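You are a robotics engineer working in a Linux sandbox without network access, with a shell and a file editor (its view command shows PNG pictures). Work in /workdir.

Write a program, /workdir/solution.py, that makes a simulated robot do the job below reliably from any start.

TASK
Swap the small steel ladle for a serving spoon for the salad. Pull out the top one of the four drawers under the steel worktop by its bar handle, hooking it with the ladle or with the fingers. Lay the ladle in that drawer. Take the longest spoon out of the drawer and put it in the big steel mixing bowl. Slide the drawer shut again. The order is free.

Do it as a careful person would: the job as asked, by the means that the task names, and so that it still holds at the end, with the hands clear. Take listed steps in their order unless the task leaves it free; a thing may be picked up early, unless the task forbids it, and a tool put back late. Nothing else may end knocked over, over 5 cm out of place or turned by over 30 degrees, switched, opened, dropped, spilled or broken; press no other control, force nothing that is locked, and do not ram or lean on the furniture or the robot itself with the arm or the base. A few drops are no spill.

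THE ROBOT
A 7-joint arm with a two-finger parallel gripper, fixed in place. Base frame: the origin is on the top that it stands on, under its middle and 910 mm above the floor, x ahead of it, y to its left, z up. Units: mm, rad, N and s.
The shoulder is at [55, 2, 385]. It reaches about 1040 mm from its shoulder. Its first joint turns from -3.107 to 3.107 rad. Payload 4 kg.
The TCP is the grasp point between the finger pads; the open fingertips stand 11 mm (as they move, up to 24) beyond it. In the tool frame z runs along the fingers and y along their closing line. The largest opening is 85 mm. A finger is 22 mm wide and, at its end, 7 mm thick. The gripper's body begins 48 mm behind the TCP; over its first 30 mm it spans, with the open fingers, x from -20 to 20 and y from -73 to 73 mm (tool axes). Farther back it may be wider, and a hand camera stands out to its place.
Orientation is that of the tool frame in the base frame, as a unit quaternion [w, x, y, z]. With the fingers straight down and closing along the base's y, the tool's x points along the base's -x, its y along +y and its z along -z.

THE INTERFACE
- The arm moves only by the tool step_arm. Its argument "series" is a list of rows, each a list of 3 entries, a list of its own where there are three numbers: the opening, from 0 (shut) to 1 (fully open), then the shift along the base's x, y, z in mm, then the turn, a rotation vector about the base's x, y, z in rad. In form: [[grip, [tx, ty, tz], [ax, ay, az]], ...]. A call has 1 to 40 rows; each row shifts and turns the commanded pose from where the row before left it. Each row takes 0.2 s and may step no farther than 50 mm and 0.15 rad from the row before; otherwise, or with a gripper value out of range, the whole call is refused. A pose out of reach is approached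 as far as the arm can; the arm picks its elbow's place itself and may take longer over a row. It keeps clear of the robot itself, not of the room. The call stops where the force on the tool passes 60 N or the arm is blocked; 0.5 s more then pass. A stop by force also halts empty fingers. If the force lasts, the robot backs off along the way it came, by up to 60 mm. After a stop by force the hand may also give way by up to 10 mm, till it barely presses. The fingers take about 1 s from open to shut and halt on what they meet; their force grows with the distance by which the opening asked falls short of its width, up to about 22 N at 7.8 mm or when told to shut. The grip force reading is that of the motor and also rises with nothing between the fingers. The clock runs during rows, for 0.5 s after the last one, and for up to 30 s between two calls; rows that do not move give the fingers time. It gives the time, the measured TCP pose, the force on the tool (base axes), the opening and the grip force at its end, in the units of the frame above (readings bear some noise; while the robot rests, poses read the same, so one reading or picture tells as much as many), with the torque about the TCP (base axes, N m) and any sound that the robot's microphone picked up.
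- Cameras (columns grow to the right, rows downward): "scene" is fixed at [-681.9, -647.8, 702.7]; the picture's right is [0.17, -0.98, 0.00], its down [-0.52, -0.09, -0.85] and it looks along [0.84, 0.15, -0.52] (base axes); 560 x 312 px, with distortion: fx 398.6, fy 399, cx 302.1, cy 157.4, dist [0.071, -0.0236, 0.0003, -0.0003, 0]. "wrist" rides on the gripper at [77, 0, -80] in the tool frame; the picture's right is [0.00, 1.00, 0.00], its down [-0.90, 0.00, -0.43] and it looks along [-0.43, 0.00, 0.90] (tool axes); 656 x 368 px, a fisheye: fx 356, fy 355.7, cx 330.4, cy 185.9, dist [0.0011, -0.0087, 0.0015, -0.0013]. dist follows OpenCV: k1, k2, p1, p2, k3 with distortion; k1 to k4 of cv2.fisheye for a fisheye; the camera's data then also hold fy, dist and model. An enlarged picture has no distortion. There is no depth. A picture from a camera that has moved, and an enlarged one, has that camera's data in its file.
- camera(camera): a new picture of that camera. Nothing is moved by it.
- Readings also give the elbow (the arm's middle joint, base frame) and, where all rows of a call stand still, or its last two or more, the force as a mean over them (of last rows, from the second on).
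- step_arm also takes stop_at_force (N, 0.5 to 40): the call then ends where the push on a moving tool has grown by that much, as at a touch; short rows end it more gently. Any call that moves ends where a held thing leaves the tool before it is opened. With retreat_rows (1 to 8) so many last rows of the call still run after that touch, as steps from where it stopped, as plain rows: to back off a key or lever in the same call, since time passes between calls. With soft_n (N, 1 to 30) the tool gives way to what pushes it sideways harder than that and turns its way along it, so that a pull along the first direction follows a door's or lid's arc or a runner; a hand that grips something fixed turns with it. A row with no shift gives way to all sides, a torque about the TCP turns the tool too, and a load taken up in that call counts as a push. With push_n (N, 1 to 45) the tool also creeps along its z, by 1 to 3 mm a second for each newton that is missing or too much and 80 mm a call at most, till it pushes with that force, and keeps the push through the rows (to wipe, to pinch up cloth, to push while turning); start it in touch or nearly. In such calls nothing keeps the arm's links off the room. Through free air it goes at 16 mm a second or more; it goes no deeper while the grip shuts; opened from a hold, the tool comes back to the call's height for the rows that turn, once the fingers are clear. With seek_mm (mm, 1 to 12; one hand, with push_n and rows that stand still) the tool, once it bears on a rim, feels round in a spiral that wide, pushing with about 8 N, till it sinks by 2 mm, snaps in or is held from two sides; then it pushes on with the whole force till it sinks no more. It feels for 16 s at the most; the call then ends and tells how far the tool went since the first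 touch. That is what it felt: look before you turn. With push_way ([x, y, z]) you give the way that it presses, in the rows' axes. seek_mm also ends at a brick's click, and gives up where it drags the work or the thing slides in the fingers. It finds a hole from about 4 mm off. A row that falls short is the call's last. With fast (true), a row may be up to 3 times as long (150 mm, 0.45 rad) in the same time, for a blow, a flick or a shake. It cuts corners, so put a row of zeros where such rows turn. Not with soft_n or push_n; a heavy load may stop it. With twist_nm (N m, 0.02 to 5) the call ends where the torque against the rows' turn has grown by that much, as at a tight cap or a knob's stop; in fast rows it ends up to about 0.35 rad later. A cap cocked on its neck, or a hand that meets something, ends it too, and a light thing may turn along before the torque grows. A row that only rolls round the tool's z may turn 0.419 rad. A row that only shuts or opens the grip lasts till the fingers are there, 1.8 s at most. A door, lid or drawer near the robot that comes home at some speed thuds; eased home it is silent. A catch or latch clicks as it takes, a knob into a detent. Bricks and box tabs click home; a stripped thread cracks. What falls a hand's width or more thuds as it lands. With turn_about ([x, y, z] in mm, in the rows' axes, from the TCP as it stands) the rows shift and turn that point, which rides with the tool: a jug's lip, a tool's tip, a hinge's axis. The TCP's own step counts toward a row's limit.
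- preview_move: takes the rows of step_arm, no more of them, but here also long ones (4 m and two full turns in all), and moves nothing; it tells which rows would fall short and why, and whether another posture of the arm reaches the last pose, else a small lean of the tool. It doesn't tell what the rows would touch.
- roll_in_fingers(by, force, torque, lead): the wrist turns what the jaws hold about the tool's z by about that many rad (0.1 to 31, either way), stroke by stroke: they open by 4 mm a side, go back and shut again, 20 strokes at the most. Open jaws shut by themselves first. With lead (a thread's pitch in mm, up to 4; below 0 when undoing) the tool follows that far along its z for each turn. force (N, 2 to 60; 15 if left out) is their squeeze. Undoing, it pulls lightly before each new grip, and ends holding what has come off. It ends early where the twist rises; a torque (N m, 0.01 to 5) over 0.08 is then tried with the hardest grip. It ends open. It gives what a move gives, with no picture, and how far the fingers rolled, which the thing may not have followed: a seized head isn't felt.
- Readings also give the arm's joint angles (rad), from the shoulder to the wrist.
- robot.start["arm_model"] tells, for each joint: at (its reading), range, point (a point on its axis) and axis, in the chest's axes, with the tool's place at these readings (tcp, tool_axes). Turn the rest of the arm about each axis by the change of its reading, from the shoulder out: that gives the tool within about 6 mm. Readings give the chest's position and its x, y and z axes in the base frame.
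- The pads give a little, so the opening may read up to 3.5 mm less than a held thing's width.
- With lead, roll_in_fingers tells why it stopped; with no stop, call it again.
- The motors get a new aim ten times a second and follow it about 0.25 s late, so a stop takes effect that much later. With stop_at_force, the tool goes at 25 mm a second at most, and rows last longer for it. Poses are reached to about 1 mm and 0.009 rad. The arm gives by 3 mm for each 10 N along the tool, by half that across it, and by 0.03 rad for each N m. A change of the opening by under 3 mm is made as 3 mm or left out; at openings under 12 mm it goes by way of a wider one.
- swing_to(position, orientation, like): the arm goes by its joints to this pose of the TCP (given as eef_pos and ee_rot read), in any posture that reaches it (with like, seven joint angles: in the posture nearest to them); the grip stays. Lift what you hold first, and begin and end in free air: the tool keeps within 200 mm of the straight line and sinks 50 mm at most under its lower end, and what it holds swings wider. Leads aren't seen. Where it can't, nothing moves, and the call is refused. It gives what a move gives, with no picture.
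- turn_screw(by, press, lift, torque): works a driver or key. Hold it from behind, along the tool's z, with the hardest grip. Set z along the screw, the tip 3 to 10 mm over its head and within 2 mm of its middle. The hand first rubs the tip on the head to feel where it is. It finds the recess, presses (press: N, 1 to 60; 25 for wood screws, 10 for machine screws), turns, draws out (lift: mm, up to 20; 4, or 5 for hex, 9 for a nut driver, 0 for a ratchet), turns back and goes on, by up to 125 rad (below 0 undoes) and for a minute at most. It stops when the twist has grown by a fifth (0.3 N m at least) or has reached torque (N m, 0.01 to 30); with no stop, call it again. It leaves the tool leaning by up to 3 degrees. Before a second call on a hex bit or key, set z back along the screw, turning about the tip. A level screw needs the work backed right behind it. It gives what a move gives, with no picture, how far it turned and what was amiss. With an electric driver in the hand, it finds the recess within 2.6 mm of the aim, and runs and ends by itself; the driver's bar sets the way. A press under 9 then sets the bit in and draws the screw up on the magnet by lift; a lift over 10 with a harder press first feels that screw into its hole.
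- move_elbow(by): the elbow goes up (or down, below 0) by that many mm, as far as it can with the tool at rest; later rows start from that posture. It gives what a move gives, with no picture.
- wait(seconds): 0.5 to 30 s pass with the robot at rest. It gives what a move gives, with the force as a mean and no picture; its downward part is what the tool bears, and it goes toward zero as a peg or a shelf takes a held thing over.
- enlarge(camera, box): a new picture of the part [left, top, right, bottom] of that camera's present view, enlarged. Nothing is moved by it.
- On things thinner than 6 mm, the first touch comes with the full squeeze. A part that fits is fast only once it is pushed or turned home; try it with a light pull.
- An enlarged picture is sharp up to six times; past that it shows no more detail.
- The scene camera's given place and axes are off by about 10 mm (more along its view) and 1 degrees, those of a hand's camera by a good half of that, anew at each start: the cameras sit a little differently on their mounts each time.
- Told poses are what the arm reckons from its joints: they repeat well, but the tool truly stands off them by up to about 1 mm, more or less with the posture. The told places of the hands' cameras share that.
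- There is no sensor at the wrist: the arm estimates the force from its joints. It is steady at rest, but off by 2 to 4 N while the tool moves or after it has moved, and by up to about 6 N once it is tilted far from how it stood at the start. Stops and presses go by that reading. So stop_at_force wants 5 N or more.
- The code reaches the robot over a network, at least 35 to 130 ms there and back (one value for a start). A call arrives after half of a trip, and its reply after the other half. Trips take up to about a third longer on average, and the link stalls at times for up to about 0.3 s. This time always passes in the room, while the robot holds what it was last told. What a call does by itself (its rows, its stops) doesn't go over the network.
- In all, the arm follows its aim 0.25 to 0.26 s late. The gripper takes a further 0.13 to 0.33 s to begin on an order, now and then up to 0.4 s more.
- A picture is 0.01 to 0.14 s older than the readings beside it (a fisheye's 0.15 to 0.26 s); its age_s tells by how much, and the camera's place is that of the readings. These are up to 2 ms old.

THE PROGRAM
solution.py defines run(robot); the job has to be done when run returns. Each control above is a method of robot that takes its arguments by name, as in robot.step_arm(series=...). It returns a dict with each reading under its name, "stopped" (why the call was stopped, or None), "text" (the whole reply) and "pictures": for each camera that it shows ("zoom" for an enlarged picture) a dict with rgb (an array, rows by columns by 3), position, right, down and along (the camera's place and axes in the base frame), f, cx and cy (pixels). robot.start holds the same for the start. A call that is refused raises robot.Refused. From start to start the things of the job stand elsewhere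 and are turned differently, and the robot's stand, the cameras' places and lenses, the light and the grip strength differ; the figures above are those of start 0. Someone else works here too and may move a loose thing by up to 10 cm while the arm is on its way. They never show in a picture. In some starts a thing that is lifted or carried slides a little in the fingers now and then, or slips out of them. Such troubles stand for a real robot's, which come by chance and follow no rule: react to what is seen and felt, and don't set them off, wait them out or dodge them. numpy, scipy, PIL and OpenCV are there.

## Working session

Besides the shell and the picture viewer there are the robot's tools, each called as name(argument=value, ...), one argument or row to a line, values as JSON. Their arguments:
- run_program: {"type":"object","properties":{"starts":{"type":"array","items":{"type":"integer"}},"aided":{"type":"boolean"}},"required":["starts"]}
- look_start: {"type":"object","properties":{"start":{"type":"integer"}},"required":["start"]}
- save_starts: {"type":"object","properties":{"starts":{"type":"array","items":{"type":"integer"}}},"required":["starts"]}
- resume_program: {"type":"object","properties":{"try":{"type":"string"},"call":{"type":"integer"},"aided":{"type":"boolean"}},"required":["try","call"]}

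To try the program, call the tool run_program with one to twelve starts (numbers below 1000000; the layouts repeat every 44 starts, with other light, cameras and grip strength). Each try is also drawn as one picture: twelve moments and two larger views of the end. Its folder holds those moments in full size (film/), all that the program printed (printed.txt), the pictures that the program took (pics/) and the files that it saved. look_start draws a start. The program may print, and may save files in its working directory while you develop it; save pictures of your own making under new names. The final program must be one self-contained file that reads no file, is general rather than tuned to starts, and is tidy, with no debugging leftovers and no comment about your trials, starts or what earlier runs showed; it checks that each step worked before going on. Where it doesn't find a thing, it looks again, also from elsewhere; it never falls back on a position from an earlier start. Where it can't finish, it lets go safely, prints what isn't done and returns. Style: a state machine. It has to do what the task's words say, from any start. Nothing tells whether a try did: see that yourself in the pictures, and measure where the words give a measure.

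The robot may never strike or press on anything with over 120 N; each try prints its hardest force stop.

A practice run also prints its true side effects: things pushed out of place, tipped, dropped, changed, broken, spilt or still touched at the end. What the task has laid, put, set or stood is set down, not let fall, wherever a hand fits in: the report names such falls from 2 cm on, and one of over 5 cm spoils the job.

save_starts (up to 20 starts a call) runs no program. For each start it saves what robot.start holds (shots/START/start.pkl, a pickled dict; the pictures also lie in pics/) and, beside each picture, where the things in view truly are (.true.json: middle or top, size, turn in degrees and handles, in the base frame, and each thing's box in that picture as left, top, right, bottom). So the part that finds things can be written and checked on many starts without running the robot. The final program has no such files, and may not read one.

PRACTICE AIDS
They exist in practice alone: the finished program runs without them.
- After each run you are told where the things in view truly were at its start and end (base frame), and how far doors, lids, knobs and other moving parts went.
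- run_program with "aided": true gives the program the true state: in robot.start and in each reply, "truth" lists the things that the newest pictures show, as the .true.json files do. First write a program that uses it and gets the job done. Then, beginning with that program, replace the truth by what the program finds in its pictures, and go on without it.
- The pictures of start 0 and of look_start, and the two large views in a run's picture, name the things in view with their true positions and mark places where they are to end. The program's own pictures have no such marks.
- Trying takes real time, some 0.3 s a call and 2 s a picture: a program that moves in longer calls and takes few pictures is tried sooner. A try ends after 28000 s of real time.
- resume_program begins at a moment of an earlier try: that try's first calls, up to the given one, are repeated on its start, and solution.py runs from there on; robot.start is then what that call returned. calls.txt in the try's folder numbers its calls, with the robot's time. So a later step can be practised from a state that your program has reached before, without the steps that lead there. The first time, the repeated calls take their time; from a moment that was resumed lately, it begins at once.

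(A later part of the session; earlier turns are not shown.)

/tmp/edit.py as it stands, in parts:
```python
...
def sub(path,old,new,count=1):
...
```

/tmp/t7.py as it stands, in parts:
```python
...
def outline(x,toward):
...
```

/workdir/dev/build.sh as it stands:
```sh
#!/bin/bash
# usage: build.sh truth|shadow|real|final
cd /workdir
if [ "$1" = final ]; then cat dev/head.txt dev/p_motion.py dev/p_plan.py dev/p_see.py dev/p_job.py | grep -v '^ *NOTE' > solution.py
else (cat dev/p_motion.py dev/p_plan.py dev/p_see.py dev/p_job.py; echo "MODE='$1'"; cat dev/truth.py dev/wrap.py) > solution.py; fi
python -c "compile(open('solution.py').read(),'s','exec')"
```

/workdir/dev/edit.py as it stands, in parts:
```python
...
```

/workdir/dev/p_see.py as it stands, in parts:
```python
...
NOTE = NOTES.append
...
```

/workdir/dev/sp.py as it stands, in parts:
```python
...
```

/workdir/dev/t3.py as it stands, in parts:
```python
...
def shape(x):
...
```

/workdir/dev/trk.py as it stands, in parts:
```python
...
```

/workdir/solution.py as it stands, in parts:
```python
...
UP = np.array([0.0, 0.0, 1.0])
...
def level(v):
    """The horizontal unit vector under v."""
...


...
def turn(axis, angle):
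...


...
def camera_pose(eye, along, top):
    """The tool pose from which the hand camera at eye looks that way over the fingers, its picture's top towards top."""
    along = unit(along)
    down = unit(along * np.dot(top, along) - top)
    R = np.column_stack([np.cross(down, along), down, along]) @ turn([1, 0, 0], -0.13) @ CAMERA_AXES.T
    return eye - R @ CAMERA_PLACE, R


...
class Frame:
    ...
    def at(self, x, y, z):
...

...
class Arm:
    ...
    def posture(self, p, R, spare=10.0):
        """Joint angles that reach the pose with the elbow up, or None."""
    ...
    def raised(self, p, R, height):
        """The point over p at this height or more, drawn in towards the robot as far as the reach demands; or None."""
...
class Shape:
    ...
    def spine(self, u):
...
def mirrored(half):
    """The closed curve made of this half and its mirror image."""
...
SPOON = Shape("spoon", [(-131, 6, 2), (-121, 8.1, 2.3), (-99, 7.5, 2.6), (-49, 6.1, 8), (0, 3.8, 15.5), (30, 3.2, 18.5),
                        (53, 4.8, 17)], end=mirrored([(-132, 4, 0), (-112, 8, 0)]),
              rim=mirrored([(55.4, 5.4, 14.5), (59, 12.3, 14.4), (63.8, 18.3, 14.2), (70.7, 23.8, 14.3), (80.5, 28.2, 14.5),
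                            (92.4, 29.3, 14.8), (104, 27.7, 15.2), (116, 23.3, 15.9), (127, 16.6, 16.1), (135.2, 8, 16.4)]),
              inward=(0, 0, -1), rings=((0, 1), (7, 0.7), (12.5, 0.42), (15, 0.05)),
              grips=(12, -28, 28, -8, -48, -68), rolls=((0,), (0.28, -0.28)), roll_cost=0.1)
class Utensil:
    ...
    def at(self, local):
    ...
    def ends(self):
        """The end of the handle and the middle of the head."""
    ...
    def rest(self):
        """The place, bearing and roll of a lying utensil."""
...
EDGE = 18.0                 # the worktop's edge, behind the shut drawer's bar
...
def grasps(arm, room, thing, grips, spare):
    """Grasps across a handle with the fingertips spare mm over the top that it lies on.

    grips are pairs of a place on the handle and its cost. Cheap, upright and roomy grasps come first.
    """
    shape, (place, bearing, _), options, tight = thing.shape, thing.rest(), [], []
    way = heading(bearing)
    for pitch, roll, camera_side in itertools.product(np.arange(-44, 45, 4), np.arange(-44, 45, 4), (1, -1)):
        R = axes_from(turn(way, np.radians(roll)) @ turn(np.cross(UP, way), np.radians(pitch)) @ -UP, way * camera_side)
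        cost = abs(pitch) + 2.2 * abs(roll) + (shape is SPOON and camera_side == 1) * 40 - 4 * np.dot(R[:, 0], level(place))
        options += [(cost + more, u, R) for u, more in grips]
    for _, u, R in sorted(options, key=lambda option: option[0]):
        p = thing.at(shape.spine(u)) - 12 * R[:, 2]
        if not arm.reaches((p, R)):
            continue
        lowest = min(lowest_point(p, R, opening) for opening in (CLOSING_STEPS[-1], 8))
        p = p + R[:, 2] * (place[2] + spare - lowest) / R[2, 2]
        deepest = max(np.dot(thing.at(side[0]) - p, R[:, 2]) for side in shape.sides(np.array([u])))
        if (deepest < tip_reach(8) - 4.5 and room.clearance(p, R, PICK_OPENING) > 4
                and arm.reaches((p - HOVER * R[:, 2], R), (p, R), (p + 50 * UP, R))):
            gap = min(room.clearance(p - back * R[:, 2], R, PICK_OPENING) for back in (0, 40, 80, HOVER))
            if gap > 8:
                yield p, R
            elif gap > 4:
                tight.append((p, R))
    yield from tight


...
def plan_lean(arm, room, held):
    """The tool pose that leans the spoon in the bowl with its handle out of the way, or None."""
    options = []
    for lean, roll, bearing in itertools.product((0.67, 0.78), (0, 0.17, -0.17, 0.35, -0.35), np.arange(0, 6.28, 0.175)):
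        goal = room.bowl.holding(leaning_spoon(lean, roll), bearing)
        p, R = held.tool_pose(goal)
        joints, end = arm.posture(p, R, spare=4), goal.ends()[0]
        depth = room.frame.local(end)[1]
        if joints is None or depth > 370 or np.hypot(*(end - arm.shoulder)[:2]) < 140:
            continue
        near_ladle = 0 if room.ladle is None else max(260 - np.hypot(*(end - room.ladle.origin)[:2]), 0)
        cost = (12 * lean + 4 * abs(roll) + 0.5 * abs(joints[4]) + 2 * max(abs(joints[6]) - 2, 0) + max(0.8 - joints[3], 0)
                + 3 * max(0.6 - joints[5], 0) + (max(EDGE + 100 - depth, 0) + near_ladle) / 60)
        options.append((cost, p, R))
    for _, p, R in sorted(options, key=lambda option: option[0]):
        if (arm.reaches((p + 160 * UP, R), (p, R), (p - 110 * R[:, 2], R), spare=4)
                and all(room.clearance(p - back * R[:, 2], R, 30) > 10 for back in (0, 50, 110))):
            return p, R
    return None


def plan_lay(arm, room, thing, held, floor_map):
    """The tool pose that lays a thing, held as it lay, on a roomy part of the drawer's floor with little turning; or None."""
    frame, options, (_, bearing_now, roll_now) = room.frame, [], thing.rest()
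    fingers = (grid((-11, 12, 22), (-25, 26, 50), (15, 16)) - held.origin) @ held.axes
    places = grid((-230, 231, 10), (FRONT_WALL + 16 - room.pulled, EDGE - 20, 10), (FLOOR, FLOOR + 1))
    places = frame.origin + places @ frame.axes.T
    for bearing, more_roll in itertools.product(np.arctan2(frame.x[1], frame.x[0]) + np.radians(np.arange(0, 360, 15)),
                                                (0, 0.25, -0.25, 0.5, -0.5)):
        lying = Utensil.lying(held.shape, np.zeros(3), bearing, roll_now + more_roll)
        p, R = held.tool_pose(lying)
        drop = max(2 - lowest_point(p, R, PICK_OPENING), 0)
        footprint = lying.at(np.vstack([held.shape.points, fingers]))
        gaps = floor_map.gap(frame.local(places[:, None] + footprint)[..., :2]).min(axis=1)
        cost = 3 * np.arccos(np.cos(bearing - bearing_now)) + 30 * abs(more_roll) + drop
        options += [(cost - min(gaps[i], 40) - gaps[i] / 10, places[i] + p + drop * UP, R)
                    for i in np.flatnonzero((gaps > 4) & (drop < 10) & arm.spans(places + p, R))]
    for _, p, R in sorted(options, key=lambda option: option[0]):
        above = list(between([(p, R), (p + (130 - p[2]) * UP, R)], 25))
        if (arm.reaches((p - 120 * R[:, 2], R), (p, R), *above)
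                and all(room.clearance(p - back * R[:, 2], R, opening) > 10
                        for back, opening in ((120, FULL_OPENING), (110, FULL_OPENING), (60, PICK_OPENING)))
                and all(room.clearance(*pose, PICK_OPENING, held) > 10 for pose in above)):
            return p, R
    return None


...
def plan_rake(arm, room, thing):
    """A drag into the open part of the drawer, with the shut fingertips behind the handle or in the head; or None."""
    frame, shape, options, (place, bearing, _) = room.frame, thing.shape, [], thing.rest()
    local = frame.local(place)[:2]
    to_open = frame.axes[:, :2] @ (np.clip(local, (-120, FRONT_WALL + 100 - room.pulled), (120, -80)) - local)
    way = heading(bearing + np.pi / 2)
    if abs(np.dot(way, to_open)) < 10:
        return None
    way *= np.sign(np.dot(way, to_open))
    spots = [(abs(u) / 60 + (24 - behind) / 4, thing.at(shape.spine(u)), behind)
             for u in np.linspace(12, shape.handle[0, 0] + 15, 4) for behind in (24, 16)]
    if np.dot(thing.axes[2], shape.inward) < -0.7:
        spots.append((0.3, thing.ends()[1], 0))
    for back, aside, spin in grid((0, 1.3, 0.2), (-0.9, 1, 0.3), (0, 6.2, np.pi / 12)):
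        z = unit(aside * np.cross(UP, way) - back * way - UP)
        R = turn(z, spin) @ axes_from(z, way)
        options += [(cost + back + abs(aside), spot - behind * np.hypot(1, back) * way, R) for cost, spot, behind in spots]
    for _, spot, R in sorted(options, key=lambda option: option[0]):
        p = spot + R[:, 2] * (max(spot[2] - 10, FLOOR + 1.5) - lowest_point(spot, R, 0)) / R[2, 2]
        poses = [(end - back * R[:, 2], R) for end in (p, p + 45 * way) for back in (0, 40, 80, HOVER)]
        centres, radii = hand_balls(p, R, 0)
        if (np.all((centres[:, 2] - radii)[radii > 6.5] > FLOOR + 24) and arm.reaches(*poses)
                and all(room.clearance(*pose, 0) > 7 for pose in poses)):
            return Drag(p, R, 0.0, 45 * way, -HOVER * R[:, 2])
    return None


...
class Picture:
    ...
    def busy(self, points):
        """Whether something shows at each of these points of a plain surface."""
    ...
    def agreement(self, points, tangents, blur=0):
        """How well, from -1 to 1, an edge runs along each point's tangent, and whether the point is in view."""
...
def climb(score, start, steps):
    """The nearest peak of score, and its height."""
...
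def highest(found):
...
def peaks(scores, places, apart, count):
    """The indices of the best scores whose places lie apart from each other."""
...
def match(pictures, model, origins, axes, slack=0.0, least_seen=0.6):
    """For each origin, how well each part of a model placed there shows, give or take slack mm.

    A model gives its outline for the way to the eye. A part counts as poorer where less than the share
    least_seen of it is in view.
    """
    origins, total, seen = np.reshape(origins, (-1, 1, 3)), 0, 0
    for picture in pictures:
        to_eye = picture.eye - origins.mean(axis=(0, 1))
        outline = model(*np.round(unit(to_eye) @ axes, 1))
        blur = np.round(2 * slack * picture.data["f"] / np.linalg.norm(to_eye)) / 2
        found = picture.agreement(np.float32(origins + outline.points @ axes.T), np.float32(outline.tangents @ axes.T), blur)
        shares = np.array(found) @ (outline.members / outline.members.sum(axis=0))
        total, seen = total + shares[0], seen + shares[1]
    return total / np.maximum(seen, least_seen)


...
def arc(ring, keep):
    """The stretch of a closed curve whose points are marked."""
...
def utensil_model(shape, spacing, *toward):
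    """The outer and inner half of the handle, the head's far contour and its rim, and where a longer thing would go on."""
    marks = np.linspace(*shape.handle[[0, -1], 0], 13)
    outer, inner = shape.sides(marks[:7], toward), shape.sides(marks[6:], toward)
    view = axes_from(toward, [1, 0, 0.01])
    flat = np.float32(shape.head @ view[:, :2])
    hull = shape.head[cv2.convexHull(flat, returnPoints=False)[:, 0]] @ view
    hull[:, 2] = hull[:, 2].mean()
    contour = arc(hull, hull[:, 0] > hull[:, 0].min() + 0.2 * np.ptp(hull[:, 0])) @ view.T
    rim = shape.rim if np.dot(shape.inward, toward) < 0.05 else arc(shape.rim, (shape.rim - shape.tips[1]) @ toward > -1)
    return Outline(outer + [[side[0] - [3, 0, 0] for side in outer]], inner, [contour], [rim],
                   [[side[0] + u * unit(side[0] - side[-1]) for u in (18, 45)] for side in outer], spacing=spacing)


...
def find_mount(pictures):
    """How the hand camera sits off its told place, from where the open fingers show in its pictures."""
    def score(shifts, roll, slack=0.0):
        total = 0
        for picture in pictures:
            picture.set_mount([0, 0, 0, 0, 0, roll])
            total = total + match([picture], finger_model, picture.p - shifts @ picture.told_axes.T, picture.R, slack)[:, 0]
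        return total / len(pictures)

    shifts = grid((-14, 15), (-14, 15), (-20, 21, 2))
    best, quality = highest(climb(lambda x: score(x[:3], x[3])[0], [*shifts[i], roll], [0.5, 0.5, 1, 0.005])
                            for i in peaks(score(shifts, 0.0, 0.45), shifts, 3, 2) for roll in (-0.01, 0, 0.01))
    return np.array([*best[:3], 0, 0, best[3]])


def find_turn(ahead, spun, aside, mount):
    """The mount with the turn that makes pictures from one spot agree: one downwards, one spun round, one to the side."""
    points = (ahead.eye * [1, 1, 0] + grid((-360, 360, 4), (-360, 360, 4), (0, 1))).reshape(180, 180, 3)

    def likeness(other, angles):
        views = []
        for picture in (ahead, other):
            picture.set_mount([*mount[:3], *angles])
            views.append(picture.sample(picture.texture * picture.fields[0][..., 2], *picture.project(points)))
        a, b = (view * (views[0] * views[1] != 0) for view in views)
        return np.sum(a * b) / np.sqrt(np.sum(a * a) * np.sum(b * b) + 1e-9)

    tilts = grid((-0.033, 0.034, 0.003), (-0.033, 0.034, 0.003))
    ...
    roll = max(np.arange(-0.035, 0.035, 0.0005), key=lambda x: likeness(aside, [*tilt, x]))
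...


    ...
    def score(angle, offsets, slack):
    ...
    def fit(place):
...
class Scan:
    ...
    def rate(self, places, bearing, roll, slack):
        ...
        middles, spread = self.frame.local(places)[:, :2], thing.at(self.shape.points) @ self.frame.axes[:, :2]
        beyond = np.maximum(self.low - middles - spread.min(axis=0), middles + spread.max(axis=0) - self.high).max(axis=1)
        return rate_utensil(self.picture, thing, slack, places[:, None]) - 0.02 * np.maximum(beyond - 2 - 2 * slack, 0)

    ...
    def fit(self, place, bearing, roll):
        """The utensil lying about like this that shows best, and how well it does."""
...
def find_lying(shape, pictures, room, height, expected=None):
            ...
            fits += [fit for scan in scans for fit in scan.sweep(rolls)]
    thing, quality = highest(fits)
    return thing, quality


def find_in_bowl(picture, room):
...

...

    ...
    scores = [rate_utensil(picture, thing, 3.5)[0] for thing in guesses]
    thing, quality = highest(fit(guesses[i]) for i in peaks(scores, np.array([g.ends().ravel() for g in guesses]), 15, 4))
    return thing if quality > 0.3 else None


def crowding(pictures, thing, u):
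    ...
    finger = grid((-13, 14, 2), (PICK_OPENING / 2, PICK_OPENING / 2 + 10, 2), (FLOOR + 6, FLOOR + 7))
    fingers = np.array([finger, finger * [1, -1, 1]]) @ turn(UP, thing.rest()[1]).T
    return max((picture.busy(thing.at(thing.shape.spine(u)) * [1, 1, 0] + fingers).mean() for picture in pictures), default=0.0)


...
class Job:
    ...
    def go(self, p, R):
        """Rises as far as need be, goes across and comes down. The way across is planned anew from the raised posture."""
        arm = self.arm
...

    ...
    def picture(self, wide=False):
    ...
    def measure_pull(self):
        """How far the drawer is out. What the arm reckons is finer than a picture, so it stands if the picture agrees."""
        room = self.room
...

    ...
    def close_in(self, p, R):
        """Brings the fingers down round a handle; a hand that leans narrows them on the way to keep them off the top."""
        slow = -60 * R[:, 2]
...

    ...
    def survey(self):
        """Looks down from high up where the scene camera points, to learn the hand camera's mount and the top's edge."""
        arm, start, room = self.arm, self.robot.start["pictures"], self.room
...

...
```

```bash
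cd /workdir; python - <<'E'
exec(open('/workdir/dev/edit.py').read())
sub(M,'The tool pose from which the hand camera at eye looks that way over the fingers, its picture\'s top towards top.','The tool pose in which the hand camera at eye looks that way over the fingers, its picture\'s top to top.')
sub(P,'''              rim=mirrored([(55.4, 5.4, 14.5), (59, 12.3, 14.4), (63.8, 18.3, 14.2), (70.7, 23.8, 14.3), (80.5, 28.2, 14.5),
                            (92.4, 29.3, 14.8), (104, 27.7, 15.2), (116, 23.3, 15.9), (127, 16.6, 16.1), (135.2, 8, 16.4)]),''',
'''              rim=mirrored([(55.4, 5.4, 14.5), (59, 12.3, 14.4), (63.8, 18.3, 14.2), (70.7, 23.8, 14.3),
                            (80.5, 28.2, 14.5), (92.4, 29.3, 14.8), (104, 27.7, 15.2), (116, 23.3, 15.9),
                            (127, 16.6, 16.1), (135.2, 8, 16.4)]),''')
sub(P,'''        cost = abs(pitch) + 2.2 * abs(roll) + (shape is SPOON and camera_side == 1) * 40 - 4 * np.dot(R[:, 0], level(place))''',
'''        cost = (abs(pitch) + 2.2 * abs(roll) + (shape is SPOON and camera_side == 1) * 40
                - 4 * np.dot(R[:, 0], level(place)))''')
sub(P,'''    options = []
    for lean, roll, bearing in itertools.product((0.67, 0.78), (0, 0.17, -0.17, 0.35, -0.35), np.arange(0, 6.28, 0.175)):''',
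'''    options, bearings = [], np.arange(0, 2 * np.pi, 0.175)
    for lean, roll, bearing in itertools.product((0.67, 0.78), (0, 0.17, -0.17, 0.35, -0.35), bearings):''')
sub(P,'''        cost = (12 * lean + 4 * abs(roll) + 0.5 * abs(joints[4]) + 2 * max(abs(joints[6]) - 2, 0) + max(0.8 - joints[3], 0)
                + 3 * max(0.6 - joints[5], 0) + (max(EDGE + 100 - depth, 0) + near_ladle) / 60)
        options.append((cost, p, R))''',
'''        strain = (0.5 * abs(joints[4]) + 2 * max(abs(joints[6]) - 2, 0) + max(0.8 - joints[3], 0)
                  + 3 * max(0.6 - joints[5], 0))
        options.append((12 * lean + 4 * abs(roll) + strain + (max(EDGE + 100 - depth, 0) + near_ladle) / 60, p, R))''')
sub(P,"The tool pose that lays a thing, held as it lay, on a roomy part of the drawer's floor with little turning; or None.","The tool pose that lays a thing, turned as little as can be, on a roomy part of the drawer's floor; or None.")
sub(P,'''        options += [(cost + back + abs(aside), spot - behind * np.hypot(1, back) * way, R) for cost, spot, behind in spots]''',
'''        options += [(cost + back + abs(aside), spot - behind * np.hypot(1, back) * way, R)
                    for cost, spot, behind in spots]''')
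sub(S,'''        found = picture.agreement(np.float32(origins + outline.points @ axes.T), np.float32(outline.tangents @ axes.T), blur)
        shares = np.array(found) @ (outline.members / outline.members.sum(axis=0))''',
'''        points, tangents = np.float32(origins + outline.points @ axes.T), np.float32(outline.tangents @ axes.T)
        shares = np.array(picture.agreement(points, tangents, blur)) @ (outline.members / outline.members.sum(axis=0))''')
sub(S,"The outer and inner half of the handle, the head's far contour and its rim, and where a longer thing would go on.","The handle's outer and inner half, the head's far contour and its rim, and where a longer thing would go on.")
sub(S,'''    rim = shape.rim if np.dot(shape.inward, toward) < 0.05 else arc(shape.rim, (shape.rim - shape.tips[1]) @ toward > -1)''',
'''    from_behind = np.dot(shape.inward, toward) >= 0.05
    rim = arc(shape.rim, (shape.rim - shape.tips[1]) @ toward > -1) if from_behind else shape.rim''')
sub(S,'''            total = total + match([picture], finger_model, picture.p - shifts @ picture.told_axes.T, picture.R, slack)[:, 0]''',
'''            origins = picture.p - shifts @ picture.told_axes.T
            total = total + match([picture], finger_model, origins, picture.R, slack)[:, 0]''')
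sub(S,'''    best, quality = highest(climb(lambda x: score(x[:3], x[3])[0], [*shifts[i], roll], [0.5, 0.5, 1, 0.005])
                            for i in peaks(''','''    best, _ = highest(climb(lambda x: score(x[:3], x[3])[0], [*shifts[i], roll], [0.5, 0.5, 1, 0.005])
                      for i in peaks(''')
sub(S,"The mount with the turn that makes pictures from one spot agree: one downwards, one spun round, one to the side.","The mount with the turn that makes three pictures from one spot agree: downwards, spun round, to the side.")
sub(S,'''        beyond = np.maximum(self.low - middles - spread.min(axis=0), middles + spread.max(axis=0) - self.high).max(axis=1)
''','''        low, high = middles + spread.min(axis=0), middles + spread.max(axis=0)
        beyond = np.maximum(self.low - low, high - self.high).max(axis=1)
''')
sub(S,'''    thing, quality = highest(fit(guesses[i]) for i in peaks(scores, np.array([g.ends().ravel() for g in guesses]), 15, 4))''',
'''    marks = np.array([thing.ends().ravel() for thing in guesses])
    thing, quality = highest(fit(guesses[i]) for i in peaks(scores, marks, 15, 4))''')
sub(S,'''    fingers = np.array([finger, finger * [1, -1, 1]]) @ turn(UP, thing.rest()[1]).T
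    return max((picture.busy(thing.at(thing.shape.spine(u)) * [1, 1, 0] + fingers).mean() for picture in pictures), default=0.0)''',
'''    fingers = np.array([finger, finger * [1, -1, 1]]) @ turn(UP, thing.rest()[1]).T
    points = thing.at(thing.shape.spine(u)) * [1, 1, 0] + fingers
    return max((picture.busy(points).mean() for picture in pictures), default=0.0)''')
sub(J,"Rises as far as need be, goes across and comes down. The way across is planned anew from the raised posture.","Rises as far as need be, goes across and comes down. The way across is planned anew once raised.")
sub(J,"How far the drawer is out. What the arm reckons is finer than a picture, so it stands if the picture agrees.","How far the drawer is out. What the arm reckons is finer than a picture, so it stands if that agrees.")
sub(J,"Brings the fingers down round a handle; a hand that leans narrows them on the way to keep them off the top.","Brings the fingers down round a handle; a leaning hand narrows them on the way to keep them off the top.")
sub(J,"Looks down from high up where the scene camera points, to learn the hand camera's mount and the top's edge.","Looks down from high up where the scene camera points, for the hand camera's mount and the top's edge.")
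sub(S,'''    thing, quality = highest(fits)
    NOTE([len(fits),round(float(quality),2),round(float(max([q for t, q in fits if t is None or np.abs(t.origin - thing.origin).max() > 50])),2)])
    return thing, quality''','''    NOTE([len(fits),round(float(highest(fits)[1]),2),round(float(max([q for t, q in fits if t is None or np.abs(t.origin - highest(fits)[0].origin).max() > 50])),2)])
    return highest(fits)''')
E
dev/build.sh final; awk 'length>120{print FNR": "$0}' solution.py; dev/build.sh shadow; OMP_NUM_THREADS=1 timeout 500 python dev/fake.py "[0,13]"; python -c "
done={s%44 for s in [313,318,357,310,312,314,315,316,320,321,322,323,401,325,326,327,330,332,333,334,335,336,339,340]}
print([440+l for l in range(44) if l not in done])"
```

```text
0 ['Done.'] [] 1059 11
13 ['Done.'] [] 1017 7
[440, 441, 443, 449, 451, 456, 460, 461, 463, 469, 470, 473, 474, 475, 476, 477, 478, 479, 480, 481, 482, 483]
```

run_program(
  starts=[440,441,443,449,451,456,460,461,463,469,470,473],
  aided=true,
)

```text
start 440: the program ran to its end; ended at 405 s after 192 calls; force stops 0; side effects: none; picture: runs/033_start440/film.png
truly, at the start (base frame, mm): top drawer middle [549.0, -370.0, -131.0], slid to 0.0 (shut 0.0, open 475.0); sauce ladle middle [613.0, -463.0, 30.0], turned 138.0 degrees; steel mixing bowl middle [254.0, -158.0, 63.0], turned 144.0 degrees; toaster oven temperature dial middle [597.0, -140.0, 192.0], turned to 0.0 degrees (shut 0.0, open 270.0)
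truly, at the end (base frame, mm): top drawer middle [549.0, -370.0, -131.0], slid to 0.0 (shut 0.0, open 475.0); serving spoon middle [197.0, -164.0, 83.0], turned 4.0 degrees; steel mixing bowl middle [254.0, -158.0, 63.0], turned 144.0 degrees; toaster oven door middle [451.0, 25.0, 143.0], turned to -0.0 degrees (shut 0.0, open 88.0); toaster oven temperature dial middle [597.0, -140.0, 192.0], turned to 0.0 degrees (shut 0.0, open 270.0)
truly, parts that move: top drawer slides from 0 (shut) to 475 (open) mm: 0 at the start, 0 to 395.8 on the way, 0 at the end; toaster oven temperature dial turns from 0 (shut) to 270 (open) degrees: 0 at the start, 0 to 0 on the way, 0 at the end; toaster oven door turns from 0 (shut) to 88 (open) degrees: -0 at the start, -0 to -0 on the way, -0 at the end; toaster oven timer dial turns from 0 (shut) to 270 (open) degrees: 0 at the start, 0 to 0 on the way, 0 at the end; second drawer slides from 0 (shut) to 475 (open) mm: 0 at the start, 0 to 0 on the way, 0 at the end; third drawer slides from 0 (shut) to 475 (open) mm: 0 at the start, 0 to 0 on the way, 0 at the end; induction hob heat dial turns from 210 (shut) to 0 (open) degrees: 210 at the start, 210 to 210 on the way, 210 at the end
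TAKE_SPOON: the spoon has left the fingers
Done.

start 441: the program ran to its end; ended at 389 s after 170 calls; force stops 0; side effects: none; picture: runs/033_start441/film.png
truly, at the start (base frame, mm): top drawer middle [370.0, 549.0, -131.0], slid to 0.0 (shut 0.0, open 475.0); sauce ladle middle [617.0, 583.0, 30.0], turned 173.0 degrees; steel mixing bowl middle [280.0, 279.0, 63.0], turned -136.0 degrees
truly, at the end (base frame, mm): top drawer middle [370.0, 549.0, -131.0], slid to 0.0 (shut 0.0, open 475.0); serving spoon middle [221.0, 299.0, 85.0], turned -20.0 degrees; steel mixing bowl middle [280.0, 279.0, 63.0], turned -136.0 degrees; toaster oven temperature dial middle [141.0, 597.0, 192.0], turned to 0.0 degrees (shut 0.0, open 270.0); toaster oven door middle [-25.0, 451.0, 143.0], turned to -0.0 degrees (shut 0.0, open 88.0)
truly, parts that move: top drawer slides from 0 (shut) to 475 (open) mm: 0 at the start, 0 to 466.7 on the way, 0 at the end; toaster oven temperature dial turns from 0 (shut) to 270 (open) degrees: 0 at the start, 0 to 0 on the way, 0 at the end; toaster oven door turns from 0 (shut) to 88 (open) degrees: -0 at the start, -0 to -0 on the way, -0 at the end; toaster oven timer dial turns from 0 (shut) to 270 (open) degrees: 0 at the start, 0 to 0 on the way, 0 at the end; second drawer slides from 0 (shut) to 475 (open) mm: 0 at the start, 0 to 0 on the way, 0 at the end; third drawer slides from 0 (shut) to 475 (open) mm: 0 at the start, 0 to 0 on the way, 0 at the end; induction hob heat dial turns from 210 (shut) to 0 (open) degrees: 210 at the start, 210 to 210 on the way, 210 at the end
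? take_spoon find_lying 12 999 [17.    0.42  0.29]
Done.

start 443: the program ran to its end; ended at 396 s after 184 calls; force stops 0; side effects: none; picture: runs/033_start443/film.png
truly, at the start (base frame, mm): top drawer middle [650.0, 77.0, -131.0], slid to 0.0 (shut 0.0, open 475.0); sauce ladle middle [749.0, -15.0, 30.0], turned -62.0 degrees; steel mixing bowl middle [520.0, -10.0, 63.0], turned 0.0 degrees; toaster oven door middle [301.0, 287.0, 143.0], turned to -0.0 degrees (shut 0.0, open 88.0)
truly, at the end (base frame, mm): top drawer middle [650.0, 77.0, -131.0], slid to -0.0 (shut 0.0, open 475.0); serving spoon middle [509.0, 51.0, 85.0], turned -80.0 degrees; steel mixing bowl middle [520.0, -10.0, 63.0], turned 0.0 degrees; toaster oven temperature dial middle [522.0, 273.0, 192.0], turned to 0.0 degrees (shut 0.0, open 270.0); toaster oven timer dial middle [522.0, 273.0, 94.0], turned to 0.0 degrees (shut 0.0, open 270.0); toaster oven door middle [301.0, 287.0, 143.0], turned to -0.0 degrees (shut 0.0, open 88.0)
truly, parts that move: top drawer slides from 0 (shut) to 475 (open) mm: 0 at the start, 0 to 402.4 on the way, -0 at the end; toaster oven door turns from 0 (shut) to 88 (open) degrees: -0 at the start, -0 to -0 on the way, -0 at the end; toaster oven temperature dial turns from 0 (shut) to 270 (open) degrees: 0 at the start, 0 to 0 on the way, 0 at the end; toaster oven timer dial turns from 0 (shut) to 270 (open) degrees: 0 at the start, 0 to 0 on the way, 0 at the end; second drawer slides from 0 (shut) to 475 (open) mm: 0 at the start, 0 to 0 on the way, 0 at the end; third drawer slides from 0 (shut) to 475 (open) mm: 0 at the start, 0 to 0 on the way, 0 at the end
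TAKE_SPOON: the spoon has left the fingers
? take_ladle find_lying 25 27 [9.  0.7 0. ]
? take_ladle find_lying 26 27 [9.   0.68 0.  ]
Done.

start 449: the program ran to its end; ended at 348 s after 162 calls; force stops 0; side effects: none; picture: runs/033_start449/film.png
truly, at the start (base frame, mm): top drawer middle [479.0, -370.0, -131.0], slid to 0.0 (shut 0.0, open 475.0); sauce ladle middle [572.0, -636.0, 30.0], turned -75.0 degrees; steel mixing bowl middle [204.0, -226.0, 63.0], turned 38.0 degrees; toaster oven door middle [381.0, 25.0, 143.0], turned to -0.0 degrees (shut 0.0, open 88.0); toaster oven temperature dial middle [526.0, -141.0, 192.0], turned to 0.0 degrees (shut 0.0, open 270.0)
truly, at the end (base frame, mm): top drawer middle [479.0, -370.0, -131.0], slid to 0.0 (shut 0.0, open 475.0); serving spoon middle [224.0, -171.0, 84.0], turned -101.0 degrees; steel mixing bowl middle [204.0, -226.0, 63.0], turned 38.0 degrees; toaster oven door middle [381.0, 25.0, 143.0], turned to -0.0 degrees (shut 0.0, open 88.0); toaster oven temperature dial middle [526.0, -141.0, 192.0], turned to 0.0 degrees (shut 0.0, open 270.0)
truly, parts that move: top drawer slides from 0 (shut) to 475 (open) mm: 0 at the start, 0 to 380.3 on the way, 0 at the end; toaster oven door turns from 0 (shut) to 88 (open) degrees: -0 at the start, -0 to -0 on the way, -0 at the end; toaster oven temperature dial turns from 0 (shut) to 270 (open) degrees: 0 at the start, 0 to 0 on the way, 0 at the end; toaster oven timer dial turns from 0 (shut) to 270 (open) degrees: 0 at the start, 0 to 0 on the way, 0 at the end; second drawer slides from 0 (shut) to 475 (open) mm: 0 at the start, 0 to 0 on the way, 0 at the end; third drawer slides from 0 (shut) to 475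 (open) mm: 0 at the start, 0 to 0 on the way, 0 at the end; induction hob heat dial turns from 210 (shut) to 0 (open) degrees: 210 at the start, 210 to 210 on the way, 210 at the end
Done.

start 451: the program ran to its end; ended at 403 s after 181 calls; force stops 0; side effects: none; picture: runs/033_start451/film.png
truly, at the start (base frame, mm): top drawer middle [650.0, -127.0, -131.0], slid to 0.0 (shut 0.0, open 475.0); sauce ladle middle [581.0, -28.0, 30.0], turned 128.0 degrees; steel mixing bowl middle [885.0, -25.0, 63.0], turned -90.0 degrees; honey bread middle [388.0, -299.0, 27.0]; large plate middle [392.0, -299.0, 23.0], turned 180.0 degrees; foil sheet middle [390.0, -303.0, 18.0], its own corners [[448.0, -241.0, 19.0], [328.0, -243.0, 18.0], [330.0, -361.0, 19.0], [453.0, -363.0, 20.0]], 100% lying open; chopping board middle [406.0, -297.0, 6.0], turned 180.0 degrees; turner middle [350.0, -633.0, 306.0], turned 90.0 degrees; toaster oven temperature dial middle [778.0, -323.0, 192.0], turned to 0.0 degrees (shut 0.0, open 270.0)
truly, at the end (base frame, mm): top drawer middle [650.0, -127.0, -131.0], slid to 0.0 (shut 0.0, open 475.0); serving spoon middle [945.0, -36.0, 85.0], turned 170.0 degrees; steel mixing bowl middle [885.0, -25.0, 63.0], turned -90.0 degrees; toaster oven temperature dial middle [778.0, -323.0, 192.0], turned to 0.0 degrees (shut 0.0, open 270.0); toaster oven timer dial middle [778.0, -323.0, 94.0], turned to 0.0 degrees (shut 0.0, open 270.0); toaster oven door middle [999.0, -337.0, 143.0], turned to -0.0 degrees (shut 0.0, open 88.0)
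truly, parts that move: top drawer slides from 0 (shut) to 475 (open) mm: 0 at the start, 0 to 451.9 on the way, 0 at the end; toaster oven temperature dial turns from 0 (shut) to 270 (open) degrees: 0 at the start, 0 to 0 on the way, 0 at the end; toaster oven timer dial turns from 0 (shut) to 270 (open) degrees: 0 at the start, 0 to 0 on the way, 0 at the end; toaster oven door turns from 0 (shut) to 88 (open) degrees: -0 at the start, -0 to -0 on the way, -0 at the end; second drawer slides from 0 (shut) to 475 (open) mm: 0 at the start, 0 to 0 on the way, 0 at the end; third drawer slides from 0 (shut) to 475 (open) mm: 0 at the start, 0 to 0 on the way, 0 at the end; induction hob heat dial turns from 210 (shut) to 0 (open) degrees: 210 at the start, 210 to 210 on the way, 210 at the end
TAKE_LADLE: the fingers did not shut on the ladle's handle
? take_ladle find_lying 22 17 [9.   0.57 0.  ]
Done.

start 456: the program ran to its end; ended at 342 s after 157 calls; force stops 0; side effects: none; picture: runs/033_start456/film.png
truly, at the start (base frame, mm): top drawer middle [514.0, -334.0, -131.0], slid to 0.0 (shut 0.0, open 475.0); sauce ladle middle [575.0, -616.0, 30.0], turned 173.0 degrees; steel mixing bowl middle [286.0, -138.0, 63.0], turned -105.0 degrees
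truly, at the end (base frame, mm): top drawer middle [514.0, -334.0, -131.0], slid to 0.0 (shut 0.0, open 475.0); serving spoon middle [301.0, -69.0, 88.0], turned -98.0 degrees; steel mixing bowl middle [286.0, -138.0, 63.0], turned -105.0 degrees; toaster oven door middle [416.0, 61.0, 143.0], turned to -0.0 degrees (shut 0.0, open 88.0); toaster oven temperature dial middle [562.0, -105.0, 192.0], turned to 0.0 degrees (shut 0.0, open 270.0)
truly, parts that move: top drawer slides from 0 (shut) to 475 (open) mm: 0 at the start, 0 to 433.3 on the way, 0 at the end; toaster oven temperature dial turns from 0 (shut) to 270 (open) degrees: 0 at the start, 0 to 0 on the way, 0 at the end; toaster oven door turns from 0 (shut) to 88 (open) degrees: -0 at the start, -0 to -0 on the way, -0 at the end; toaster oven timer dial turns from 0 (shut) to 270 (open) degrees: 0 at the start, 0 to 0 on the way, 0 at the end; second drawer slides from 0 (shut) to 475 (open) mm: 0 at the start, 0 to 0 on the way, 0 at the end; third drawer slides from 0 (shut) to 475 (open) mm: 0 at the start, 0 to 0 on the way, 0 at the end; induction hob heat dial turns from 210 (shut) to 0 (open) degrees: 210 at the start, 210 to 210 on the way, 210 at the end
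Done.

start 460: the program ran to its end; ended at 698 s after 246 calls; force stops 0; side effects: none; picture: runs/033_start460/film.png
truly, at the start (base frame, mm): top drawer middle [650.0, 77.0, -131.0], slid to 0.0 (shut 0.0, open 475.0); sauce ladle middle [792.0, 22.0, 30.0], turned -41.0 degrees; steel mixing bowl middle [520.0, -10.0, 63.0], turned 0.0 degrees; toaster oven door middle [301.0, 287.0, 143.0], turned to -0.0 degrees (shut 0.0, open 88.0)
truly, at the end (base frame, mm): top drawer middle [650.0, 77.0, -131.0], slid to 0.0 (shut 0.0, open 475.0); steel mixing bowl middle [520.0, -10.0, 63.0], turned 0.0 degrees; toaster oven temperature dial middle [522.0, 273.0, 192.0], turned to 0.0 degrees (shut 0.0, open 270.0); toaster oven timer dial middle [522.0, 273.0, 94.0], turned to 0.0 degrees (shut 0.0, open 270.0)
truly, parts that move: top drawer slides from 0 (shut) to 475 (open) mm: 0 at the start, 0 to 403.7 on the way, 0 at the end; toaster oven door turns from 0 (shut) to 88 (open) degrees: -0 at the start, -0 to -0 on the way, -0 at the end; toaster oven temperature dial turns from 0 (shut) to 270 (open) degrees: 0 at the start, 0 to 0 on the way, 0 at the end; toaster oven timer dial turns from 0 (shut) to 270 (open) degrees: 0 at the start, 0 to 0 on the way, 0 at the end; second drawer slides from 0 (shut) to 475 (open) mm: 0 at the start, 0 to 0 on the way, 0 at the end; third drawer slides from 0 (shut) to 475 (open) mm: 0 at the start, 0 to 0 on the way, 0 at the end
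TAKE_SPOON: the spoon is out of reach
TAKE_SPOON: the spoon is out of reach
TAKE_SPOON: the spoon is out of reach
TAKE_SPOON: the spoon is out of reach
TAKE_SPOON: the spoon is out of reach
Not done: the longest spoon is not in the bowl.

start 461: the program ran to its end; ended at 361 s after 161 calls; force stops 0; side effects: none; picture: runs/033_start461/film.png
truly, at the start (base frame, mm): top drawer middle [370.0, 549.0, -131.0], slid to 0.0 (shut 0.0, open 475.0); sauce ladle middle [634.0, 602.0, 30.0], turned -142.0 degrees; steel mixing bowl middle [147.0, 279.0, 67.0], turned -68.0 degrees
truly, at the end (base frame, mm): top drawer middle [370.0, 549.0, -131.0], slid to 0.0 (shut 0.0, open 475.0); serving spoon middle [108.0, 234.0, 94.0], turned 54.0 degrees; steel mixing bowl middle [145.0, 281.0, 66.0], turned -64.0 degrees; toaster oven door middle [-25.0, 451.0, 143.0], turned to -0.0 degrees (shut 0.0, open 88.0); toaster oven temperature dial middle [141.0, 597.0, 192.0], turned to 0.0 degrees (shut 0.0, open 270.0)
truly, parts that move: top drawer slides from 0 (shut) to 475 (open) mm: 0 at the start, 0 to 464.8 on the way, 0 at the end; toaster oven temperature dial turns from 0 (shut) to 270 (open) degrees: 0 at the start, 0 to 0 on the way, 0 at the end; toaster oven door turns from 0 (shut) to 88 (open) degrees: -0 at the start, -0 to -0 on the way, -0 at the end; toaster oven timer dial turns from 0 (shut) to 270 (open) degrees: 0 at the start, 0 to 0 on the way, 0 at the end; second drawer slides from 0 (shut) to 475 (open) mm: 0 at the start, 0 to 0 on the way, 0 at the end; third drawer slides from 0 (shut) to 475 (open) mm: 0 at the start, 0 to 0 on the way, 0 at the end; induction hob heat dial turns from 210 (shut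) to 0 (open) degrees: 210 at the start, 210 to 210 on the way, 210 at the end
? unlatch find_pull 6 6 [0.51 0.09]
? put_spoon bowl_shows 15 1 0.29
Done.

start 463: the program ran to its end; ended at 353 s after 163 calls; force stops 0; side effects: none; picture: runs/033_start463/film.png
truly, at the start (base frame, mm): top drawer middle [479.0, -370.0, -131.0], slid to 0.0 (shut 0.0, open 475.0); sauce ladle middle [495.0, -519.0, 30.0], turned -141.0 degrees; steel mixing bowl middle [310.0, -173.0, 63.0], turned -146.0 degrees; toaster oven door middle [381.0, 25.0, 143.0], turned to -0.0 degrees (shut 0.0, open 88.0); toaster oven temperature dial middle [526.0, -141.0, 192.0], turned to 0.0 degrees (shut 0.0, open 270.0)
truly, at the end (base frame, mm): top drawer middle [479.0, -370.0, -131.0], slid to 0.0 (shut 0.0, open 475.0); serving spoon middle [293.0, -116.0, 83.0], turned -59.0 degrees; steel mixing bowl middle [310.0, -173.0, 63.0], turned -146.0 degrees; toaster oven temperature dial middle [526.0, -141.0, 192.0], turned to 0.0 degrees (shut 0.0, open 270.0); toaster oven door middle [381.0, 25.0, 143.0], turned to -0.0 degrees (shut 0.0, open 88.0); toaster oven timer dial middle [526.0, -141.0, 94.0], turned to 0.0 degrees (shut 0.0, open 270.0)
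truly, parts that move: top drawer slides from 0 (shut) to 475 (open) mm: 0 at the start, 0 to 378.8 on the way, 0 at the end; toaster oven door turns from 0 (shut) to 88 (open) degrees: -0 at the start, -0 to -0 on the way, -0 at the end; toaster oven temperature dial turns from 0 (shut) to 270 (open) degrees: 0 at the start, 0 to 0 on the way, 0 at the end; toaster oven timer dial turns from 0 (shut) to 270 (open) degrees: 0 at the start, 0 to 0 on the way, 0 at the end; second drawer slides from 0 (shut) to 475 (open) mm: 0 at the start, 0 to 0 on the way, 0 at the end; third drawer slides from 0 (shut) to 475 (open) mm: 0 at the start, 0 to 0 on the way, 0 at the end; induction hob heat dial turns from 210 (shut) to 0 (open) degrees: 210 at the start, 210 to 210 on the way, 210 at the end
Done.

start 469: the program ran to its end; ended at 373 s after 169 calls; force stops 0; side effects: none; picture: runs/033_start469/film.png
truly, at the start (base frame, mm): top drawer middle [650.0, 127.0, -131.0], slid to 0.0 (shut 0.0, open 475.0); sauce ladle middle [965.0, 9.0, 30.0], turned -140.0 degrees; steel mixing bowl middle [520.0, 40.0, 63.0], turned 0.0 degrees
truly, at the end (base frame, mm): top drawer middle [650.0, 127.0, -131.0], slid to 0.0 (shut 0.0, open 475.0); serving spoon middle [577.0, 41.0, 83.0], turned 174.0 degrees; steel mixing bowl middle [520.0, 40.0, 63.0], turned 0.0 degrees; toaster oven temperature dial middle [522.0, 323.0, 192.0], turned to 0.0 degrees (shut 0.0, open 270.0); toaster oven timer dial middle [522.0, 323.0, 94.0], turned to 0.0 degrees (shut 0.0, open 270.0); toaster oven door middle [301.0, 337.0, 143.0], turned to -0.0 degrees (shut 0.0, open 88.0)
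truly, parts that move: top drawer slides from 0 (shut) to 475 (open) mm: 0 at the start, 0 to 456 on the way, 0 at the end; toaster oven temperature dial turns from 0 (shut) to 270 (open) degrees: 0 at the start, 0 to 0 on the way, 0 at the end; toaster oven door turns from 0 (shut) to 88 (open) degrees: -0 at the start, -0 to -0 on the way, -0 at the end; toaster oven timer dial turns from 0 (shut) to 270 (open) degrees: 0 at the start, 0 to 0 on the way, 0 at the end; second drawer slides from 0 (shut) to 475 (open) mm: 0 at the start, 0 to 0 on the way, 0 at the end; third drawer slides from 0 (shut) to 475 (open) mm: 0 at the start, 0 to 0 on the way, 0 at the end
Done.

start 470: the program ran to its end; ended at 533 s after 227 calls; force stops 0; side effects: none; picture: runs/033_start470/film.png
truly, at the start (base frame, mm): top drawer middle [229.0, 408.0, -131.0], slid to 0.0 (shut 0.0, open 475.0); sauce ladle middle [478.0, 498.0, 30.0], turned 87.0 degrees; steel mixing bowl middle [272.0, 276.0, 63.0], turned -140.0 degrees; toaster oven temperature dial middle [-1.0, 455.0, 192.0], turned to 0.0 degrees (shut 0.0, open 270.0); toaster oven timer dial middle [-1.0, 455.0, 94.0], turned to 0.0 degrees (shut 0.0, open 270.0)
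truly, at the end (base frame, mm): top drawer middle [229.0, 408.0, -131.0], slid to 0.0 (shut 0.0, open 475.0); serving spoon middle [216.0, 310.0, 86.0], turned -25.0 degrees; steel mixing bowl middle [272.0, 276.0, 63.0], turned -140.0 degrees; toaster oven temperature dial middle [-1.0, 455.0, 192.0], turned to 0.0 degrees (shut 0.0, open 270.0); toaster oven timer dial middle [-1.0, 455.0, 94.0], turned to 0.0 degrees (shut 0.0, open 270.0)
truly, parts that move: top drawer slides from 0 (shut) to 475 (open) mm: 0 at the start, 0 to 464.8 on the way, 0 at the end; toaster oven temperature dial turns from 0 (shut) to 270 (open) degrees: 0 at the start, 0 to 0 on the way, 0 at the end; toaster oven timer dial turns from 0 (shut) to 270 (open) degrees: 0 at the start, 0 to 0 on the way, 0 at the end; toaster oven door turns from 0 (shut) to 88 (open) degrees: -0 at the start, -0 to -0 on the way, -0 at the end; second drawer slides from 0 (shut) to 475 (open) mm: 0 at the start, 0 to 0 on the way, 0 at the end; third drawer slides from 0 (shut) to 475 (open) mm: 0 at the start, 0 to 0 on the way, 0 at the end
TAKE_SPOON: the spoon has left the fingers
LAY_LADLE: the ladle has left the fingers
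Done.

start 473: the program ran to its end; ended at 321 s after 150 calls; force stops 0; side effects: none; picture: runs/033_start473/film.png
truly, at the start (base frame, mm): top drawer middle [299.0, 479.0, -131.0], slid to 0.0 (shut 0.0, open 475.0); sauce ladle middle [458.0, 584.0, 30.0], turned 61.0 degrees; steel mixing bowl middle [173.0, 225.0, 65.0], turned -144.0 degrees
truly, at the end (base frame, mm): top drawer middle [299.0, 479.0, -131.0], slid to -0.0 (shut 0.0, open 475.0); serving spoon middle [120.0, 248.0, 90.0], turned -15.0 degrees; steel mixing bowl middle [179.0, 235.0, 66.0], turned -146.0 degrees; toaster oven temperature dial middle [70.0, 526.0, 192.0], turned to 0.0 degrees (shut 0.0, open 270.0); toaster oven door middle [-96.0, 381.0, 143.0], turned to -0.0 degrees (shut 0.0, open 88.0)
truly, parts that move: top drawer slides from 0 (shut) to 475 (open) mm: 0 at the start, 0 to 466.1 on the way, -0 at the end; toaster oven temperature dial turns from 0 (shut) to 270 (open) degrees: 0 at the start, 0 to 0 on the way, 0 at the end; toaster oven timer dial turns from 0 (shut) to 270 (open) degrees: 0 at the start, 0 to 0 on the way, 0 at the end; toaster oven door turns from 0 (shut) to 88 (open) degrees: -0 at the start, -0 to -0 on the way, -0 at the end; second drawer slides from 0 (shut) to 475 (open) mm: 0 at the start, 0 to 0 on the way, 0 at the end; third drawer slides from 0 (shut) to 475 (open) mm: 0 at the start, 0 to 0 on the way, 0 at the end
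? survey find_edge 0 16 0.35
? find_things fit_edge 2 6 
Done.
```

```bash
cd /workdir; export OMP_NUM_THREADS=1; python dev/slips.py 33; python dev/trk.py 033_start460 spoon all | head -4;  python dev/sp.py 033_start460 take_spoon | grep -v "swing_to\|enlarge" | cut -c1-150 | head; for r in 440 443 470; do python dev/trk.py 033_start$r spoon; done; python dev/trk.py 033_start443 ladle all; python dev/trk.py 033_start451 ladle all; timeout 400 python dev/seeit2.py 033_start460:12 033_start460:13 033_start441:12
```

```text
033440 s3.1:SLIP(k1,t4.1,dz166) s3.1:ok l14.9:ok
033443 s9.7:SLIP(k0,t1.8,dz34) s12.8:ok l14.7:ok
033449 s9.2>2.4:ok l14.4:ok
033469 s7.9>3.1:ok l18.0>15.1:ok
033470 s8.4:SLIP(k0,t1.3,dz30) s3.2>2.4:ok l14.4:SLIP(k4,t10.2,dz-51) l3.6:ok
[(('l', 4, False), 2), (('l', 14, False), 2), (('l', 14, True), 1), (('l', 15, False), 7), (('l', 18, False), 1), (('s', 2, False), 1), (('s', 3, False), 2), (('s', 3, True), 1), (('s', 8, False), 2), (('s', 8, True), 1), (('s', 9, False), 1), (('s', 10, False), 3), (('s', 10, True), 1), (('s', 13, False), 2)]
12
12 call 78 ([179, -18, -139], -92, 0) 0.54 [[-2.0, 0.0], [-2.0, 0.0]]
13 call 82 ([179, -18, -139], -92, 0) 0.58 [[-3.0, 4.0], [0.0, 4.0]]
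14 call 98 ([156, -20, -138], -99, 17) 0.53 [[-1.0, 3.0], [-1.0, 3.0]]
15 call 113 ([133, -19, -138], -107, 17) 0.6 [[-0.0, 2.0], [-2.0, 2.0]]
69 {n=6,d=[5,-53,-55],g=1.0} -> t154.0 [475.5,-64.1,370.4] F[-0.7,-0.4,-1.3] o85.2
83 {n=1,d=[0,0,0],g=0.0} -> t208.2 [716.7,-300,49.6] F[-0.7,-3.2,-1] o0.0
86 {n=6,d=[28,-22,-71],g=0.0} -> t215.1 [801.8,-258.8,-76.1] F[-1,-2,0] o0.0
87 {saf=6,n=12,d=[18,-14,-44],g=0.0} -> t218.1 [820.5,-272.5,-119.3] F[-0.7,-2,1.2] o0.0
88 {n=1,d=[0,0,0],g=0.0} -> t218.8 [820.5,-272.4,-119.3] F[-0.6,-2.1,1.2] o0.0
89 {saf=12,n=14,d=[-45,1,0],g=0.0} -> t222.2 [776.4,-271.3,-119.2] F[-1.1,-0.4,-1.1] o0.0
90 {n=1,d=[0,0,0],g=0.0} -> t222.9 [776.4,-271.3,-119.2] F[-0.9,-0.3,-1] o0.0
91 {n=3,d=[-9,7,28],g=0.0} -> t224.1 [766.1,-264.3,-91.5] F[0.8,-0.7,0.1] o0.0
92 {n=6,d=[-32,25,81],g=0.0} -> t225.8 [734.3,-239.4,-10.8] F[1,-0.9,-1.8] o0.0
93 {n=1,d=[0,0,0],g=1.0} -> t227.8 [734.3,-239.4,-10.3] F[-1.6,-0.7,-0.1] o84.8
12 call 81 ([-100, -295, -139], 172, 0) 0.61 [[-1.0, 1.0], [-1.0, -1.0]]
18 call 114 ([-97, -292, -139], 169, 14) 0.51 [[1.0, 5.0], [-0.0, -3.0]]
12 call 77 ([-63, -139, -139], 172, 0) 0.64 [[-1.0, 1.0], [-2.0, -0.0]]
18 call 104 ([-56, -143, -139], 171, 0) 0.66 [[-4.0, -0.0], [-4.0, 3.0]]
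12 call 78 ([216, -172, -139], 100, 0) 0.67 [[-1.0, -0.0], [2.0, 0.0]]
18 call 108 ([221, -173, -138], 101, 17) 0.66 [[3.0, 2.0], [1.0, 2.0]]
4 call 31 ([99, 153, 30], -62, 0) 0.64 [[3.0, 2.0], [-2.0, -0.0]]
25 call 141 ([99, 153, 30], -62, 0) 0.7 [[1.0, 0.0], [-0.0, 2.0]]
26 call 143 ([99, 153, 30], -62, 0) 0.68 [[1.0, 0.0], [-0.0, 2.0]]
27 call 161 ([22, -192, -120], 0, 5) 0.65 [[-1.0, 0.0], [-1.0, 1.0]]
28 call 163 ([22, -192, -120], 0, 5) 0.64 [[-1.0, -0.0], [-1.0, 1.0]]
4 call 32 ([69, 146, 30], -52, 0) 0.67 [[3.0, 3.0], [0.0, 1.0]]
19 call 122 ([69, 146, 30], -52, 0) 0.63 [[2.0, -1.0], [3.0, -0.0]]
21 call 141 ([135, 151, 24], -42, 51) 0.6 [[2.0, 1.0], [-0.0, -1.0]]
22 call 144 ([135, 151, 24], -42, 51) 0.57 [[2.0, 1.0], [-1.0, -0.0]]
23 call 161 ([103, -316, -130], 3, 89) 0.55 [[-1.0, -3.0], [-2.0, -1.0]]
033_start460:12 0.54 0.02 [-0.14 -0.29  0.95] (np.float64(0.0), [[-2.0, 0.0, 0.0], [-2.0, 0.0, -0.0]])
033_start460:13 0.58 0.04 [-0.39 -0.63  0.67] (np.float64(0.0), [[-3.0, 4.0, 0.0], [0.0, 4.0, 0.0]])
033_start441:12 0.42 0.05 [-0.13 -0.42  0.9 ] (np.float64(0.0), [[-4.0, -6.0, 0.0], [-6.0, 6.0, 0.0]])
```

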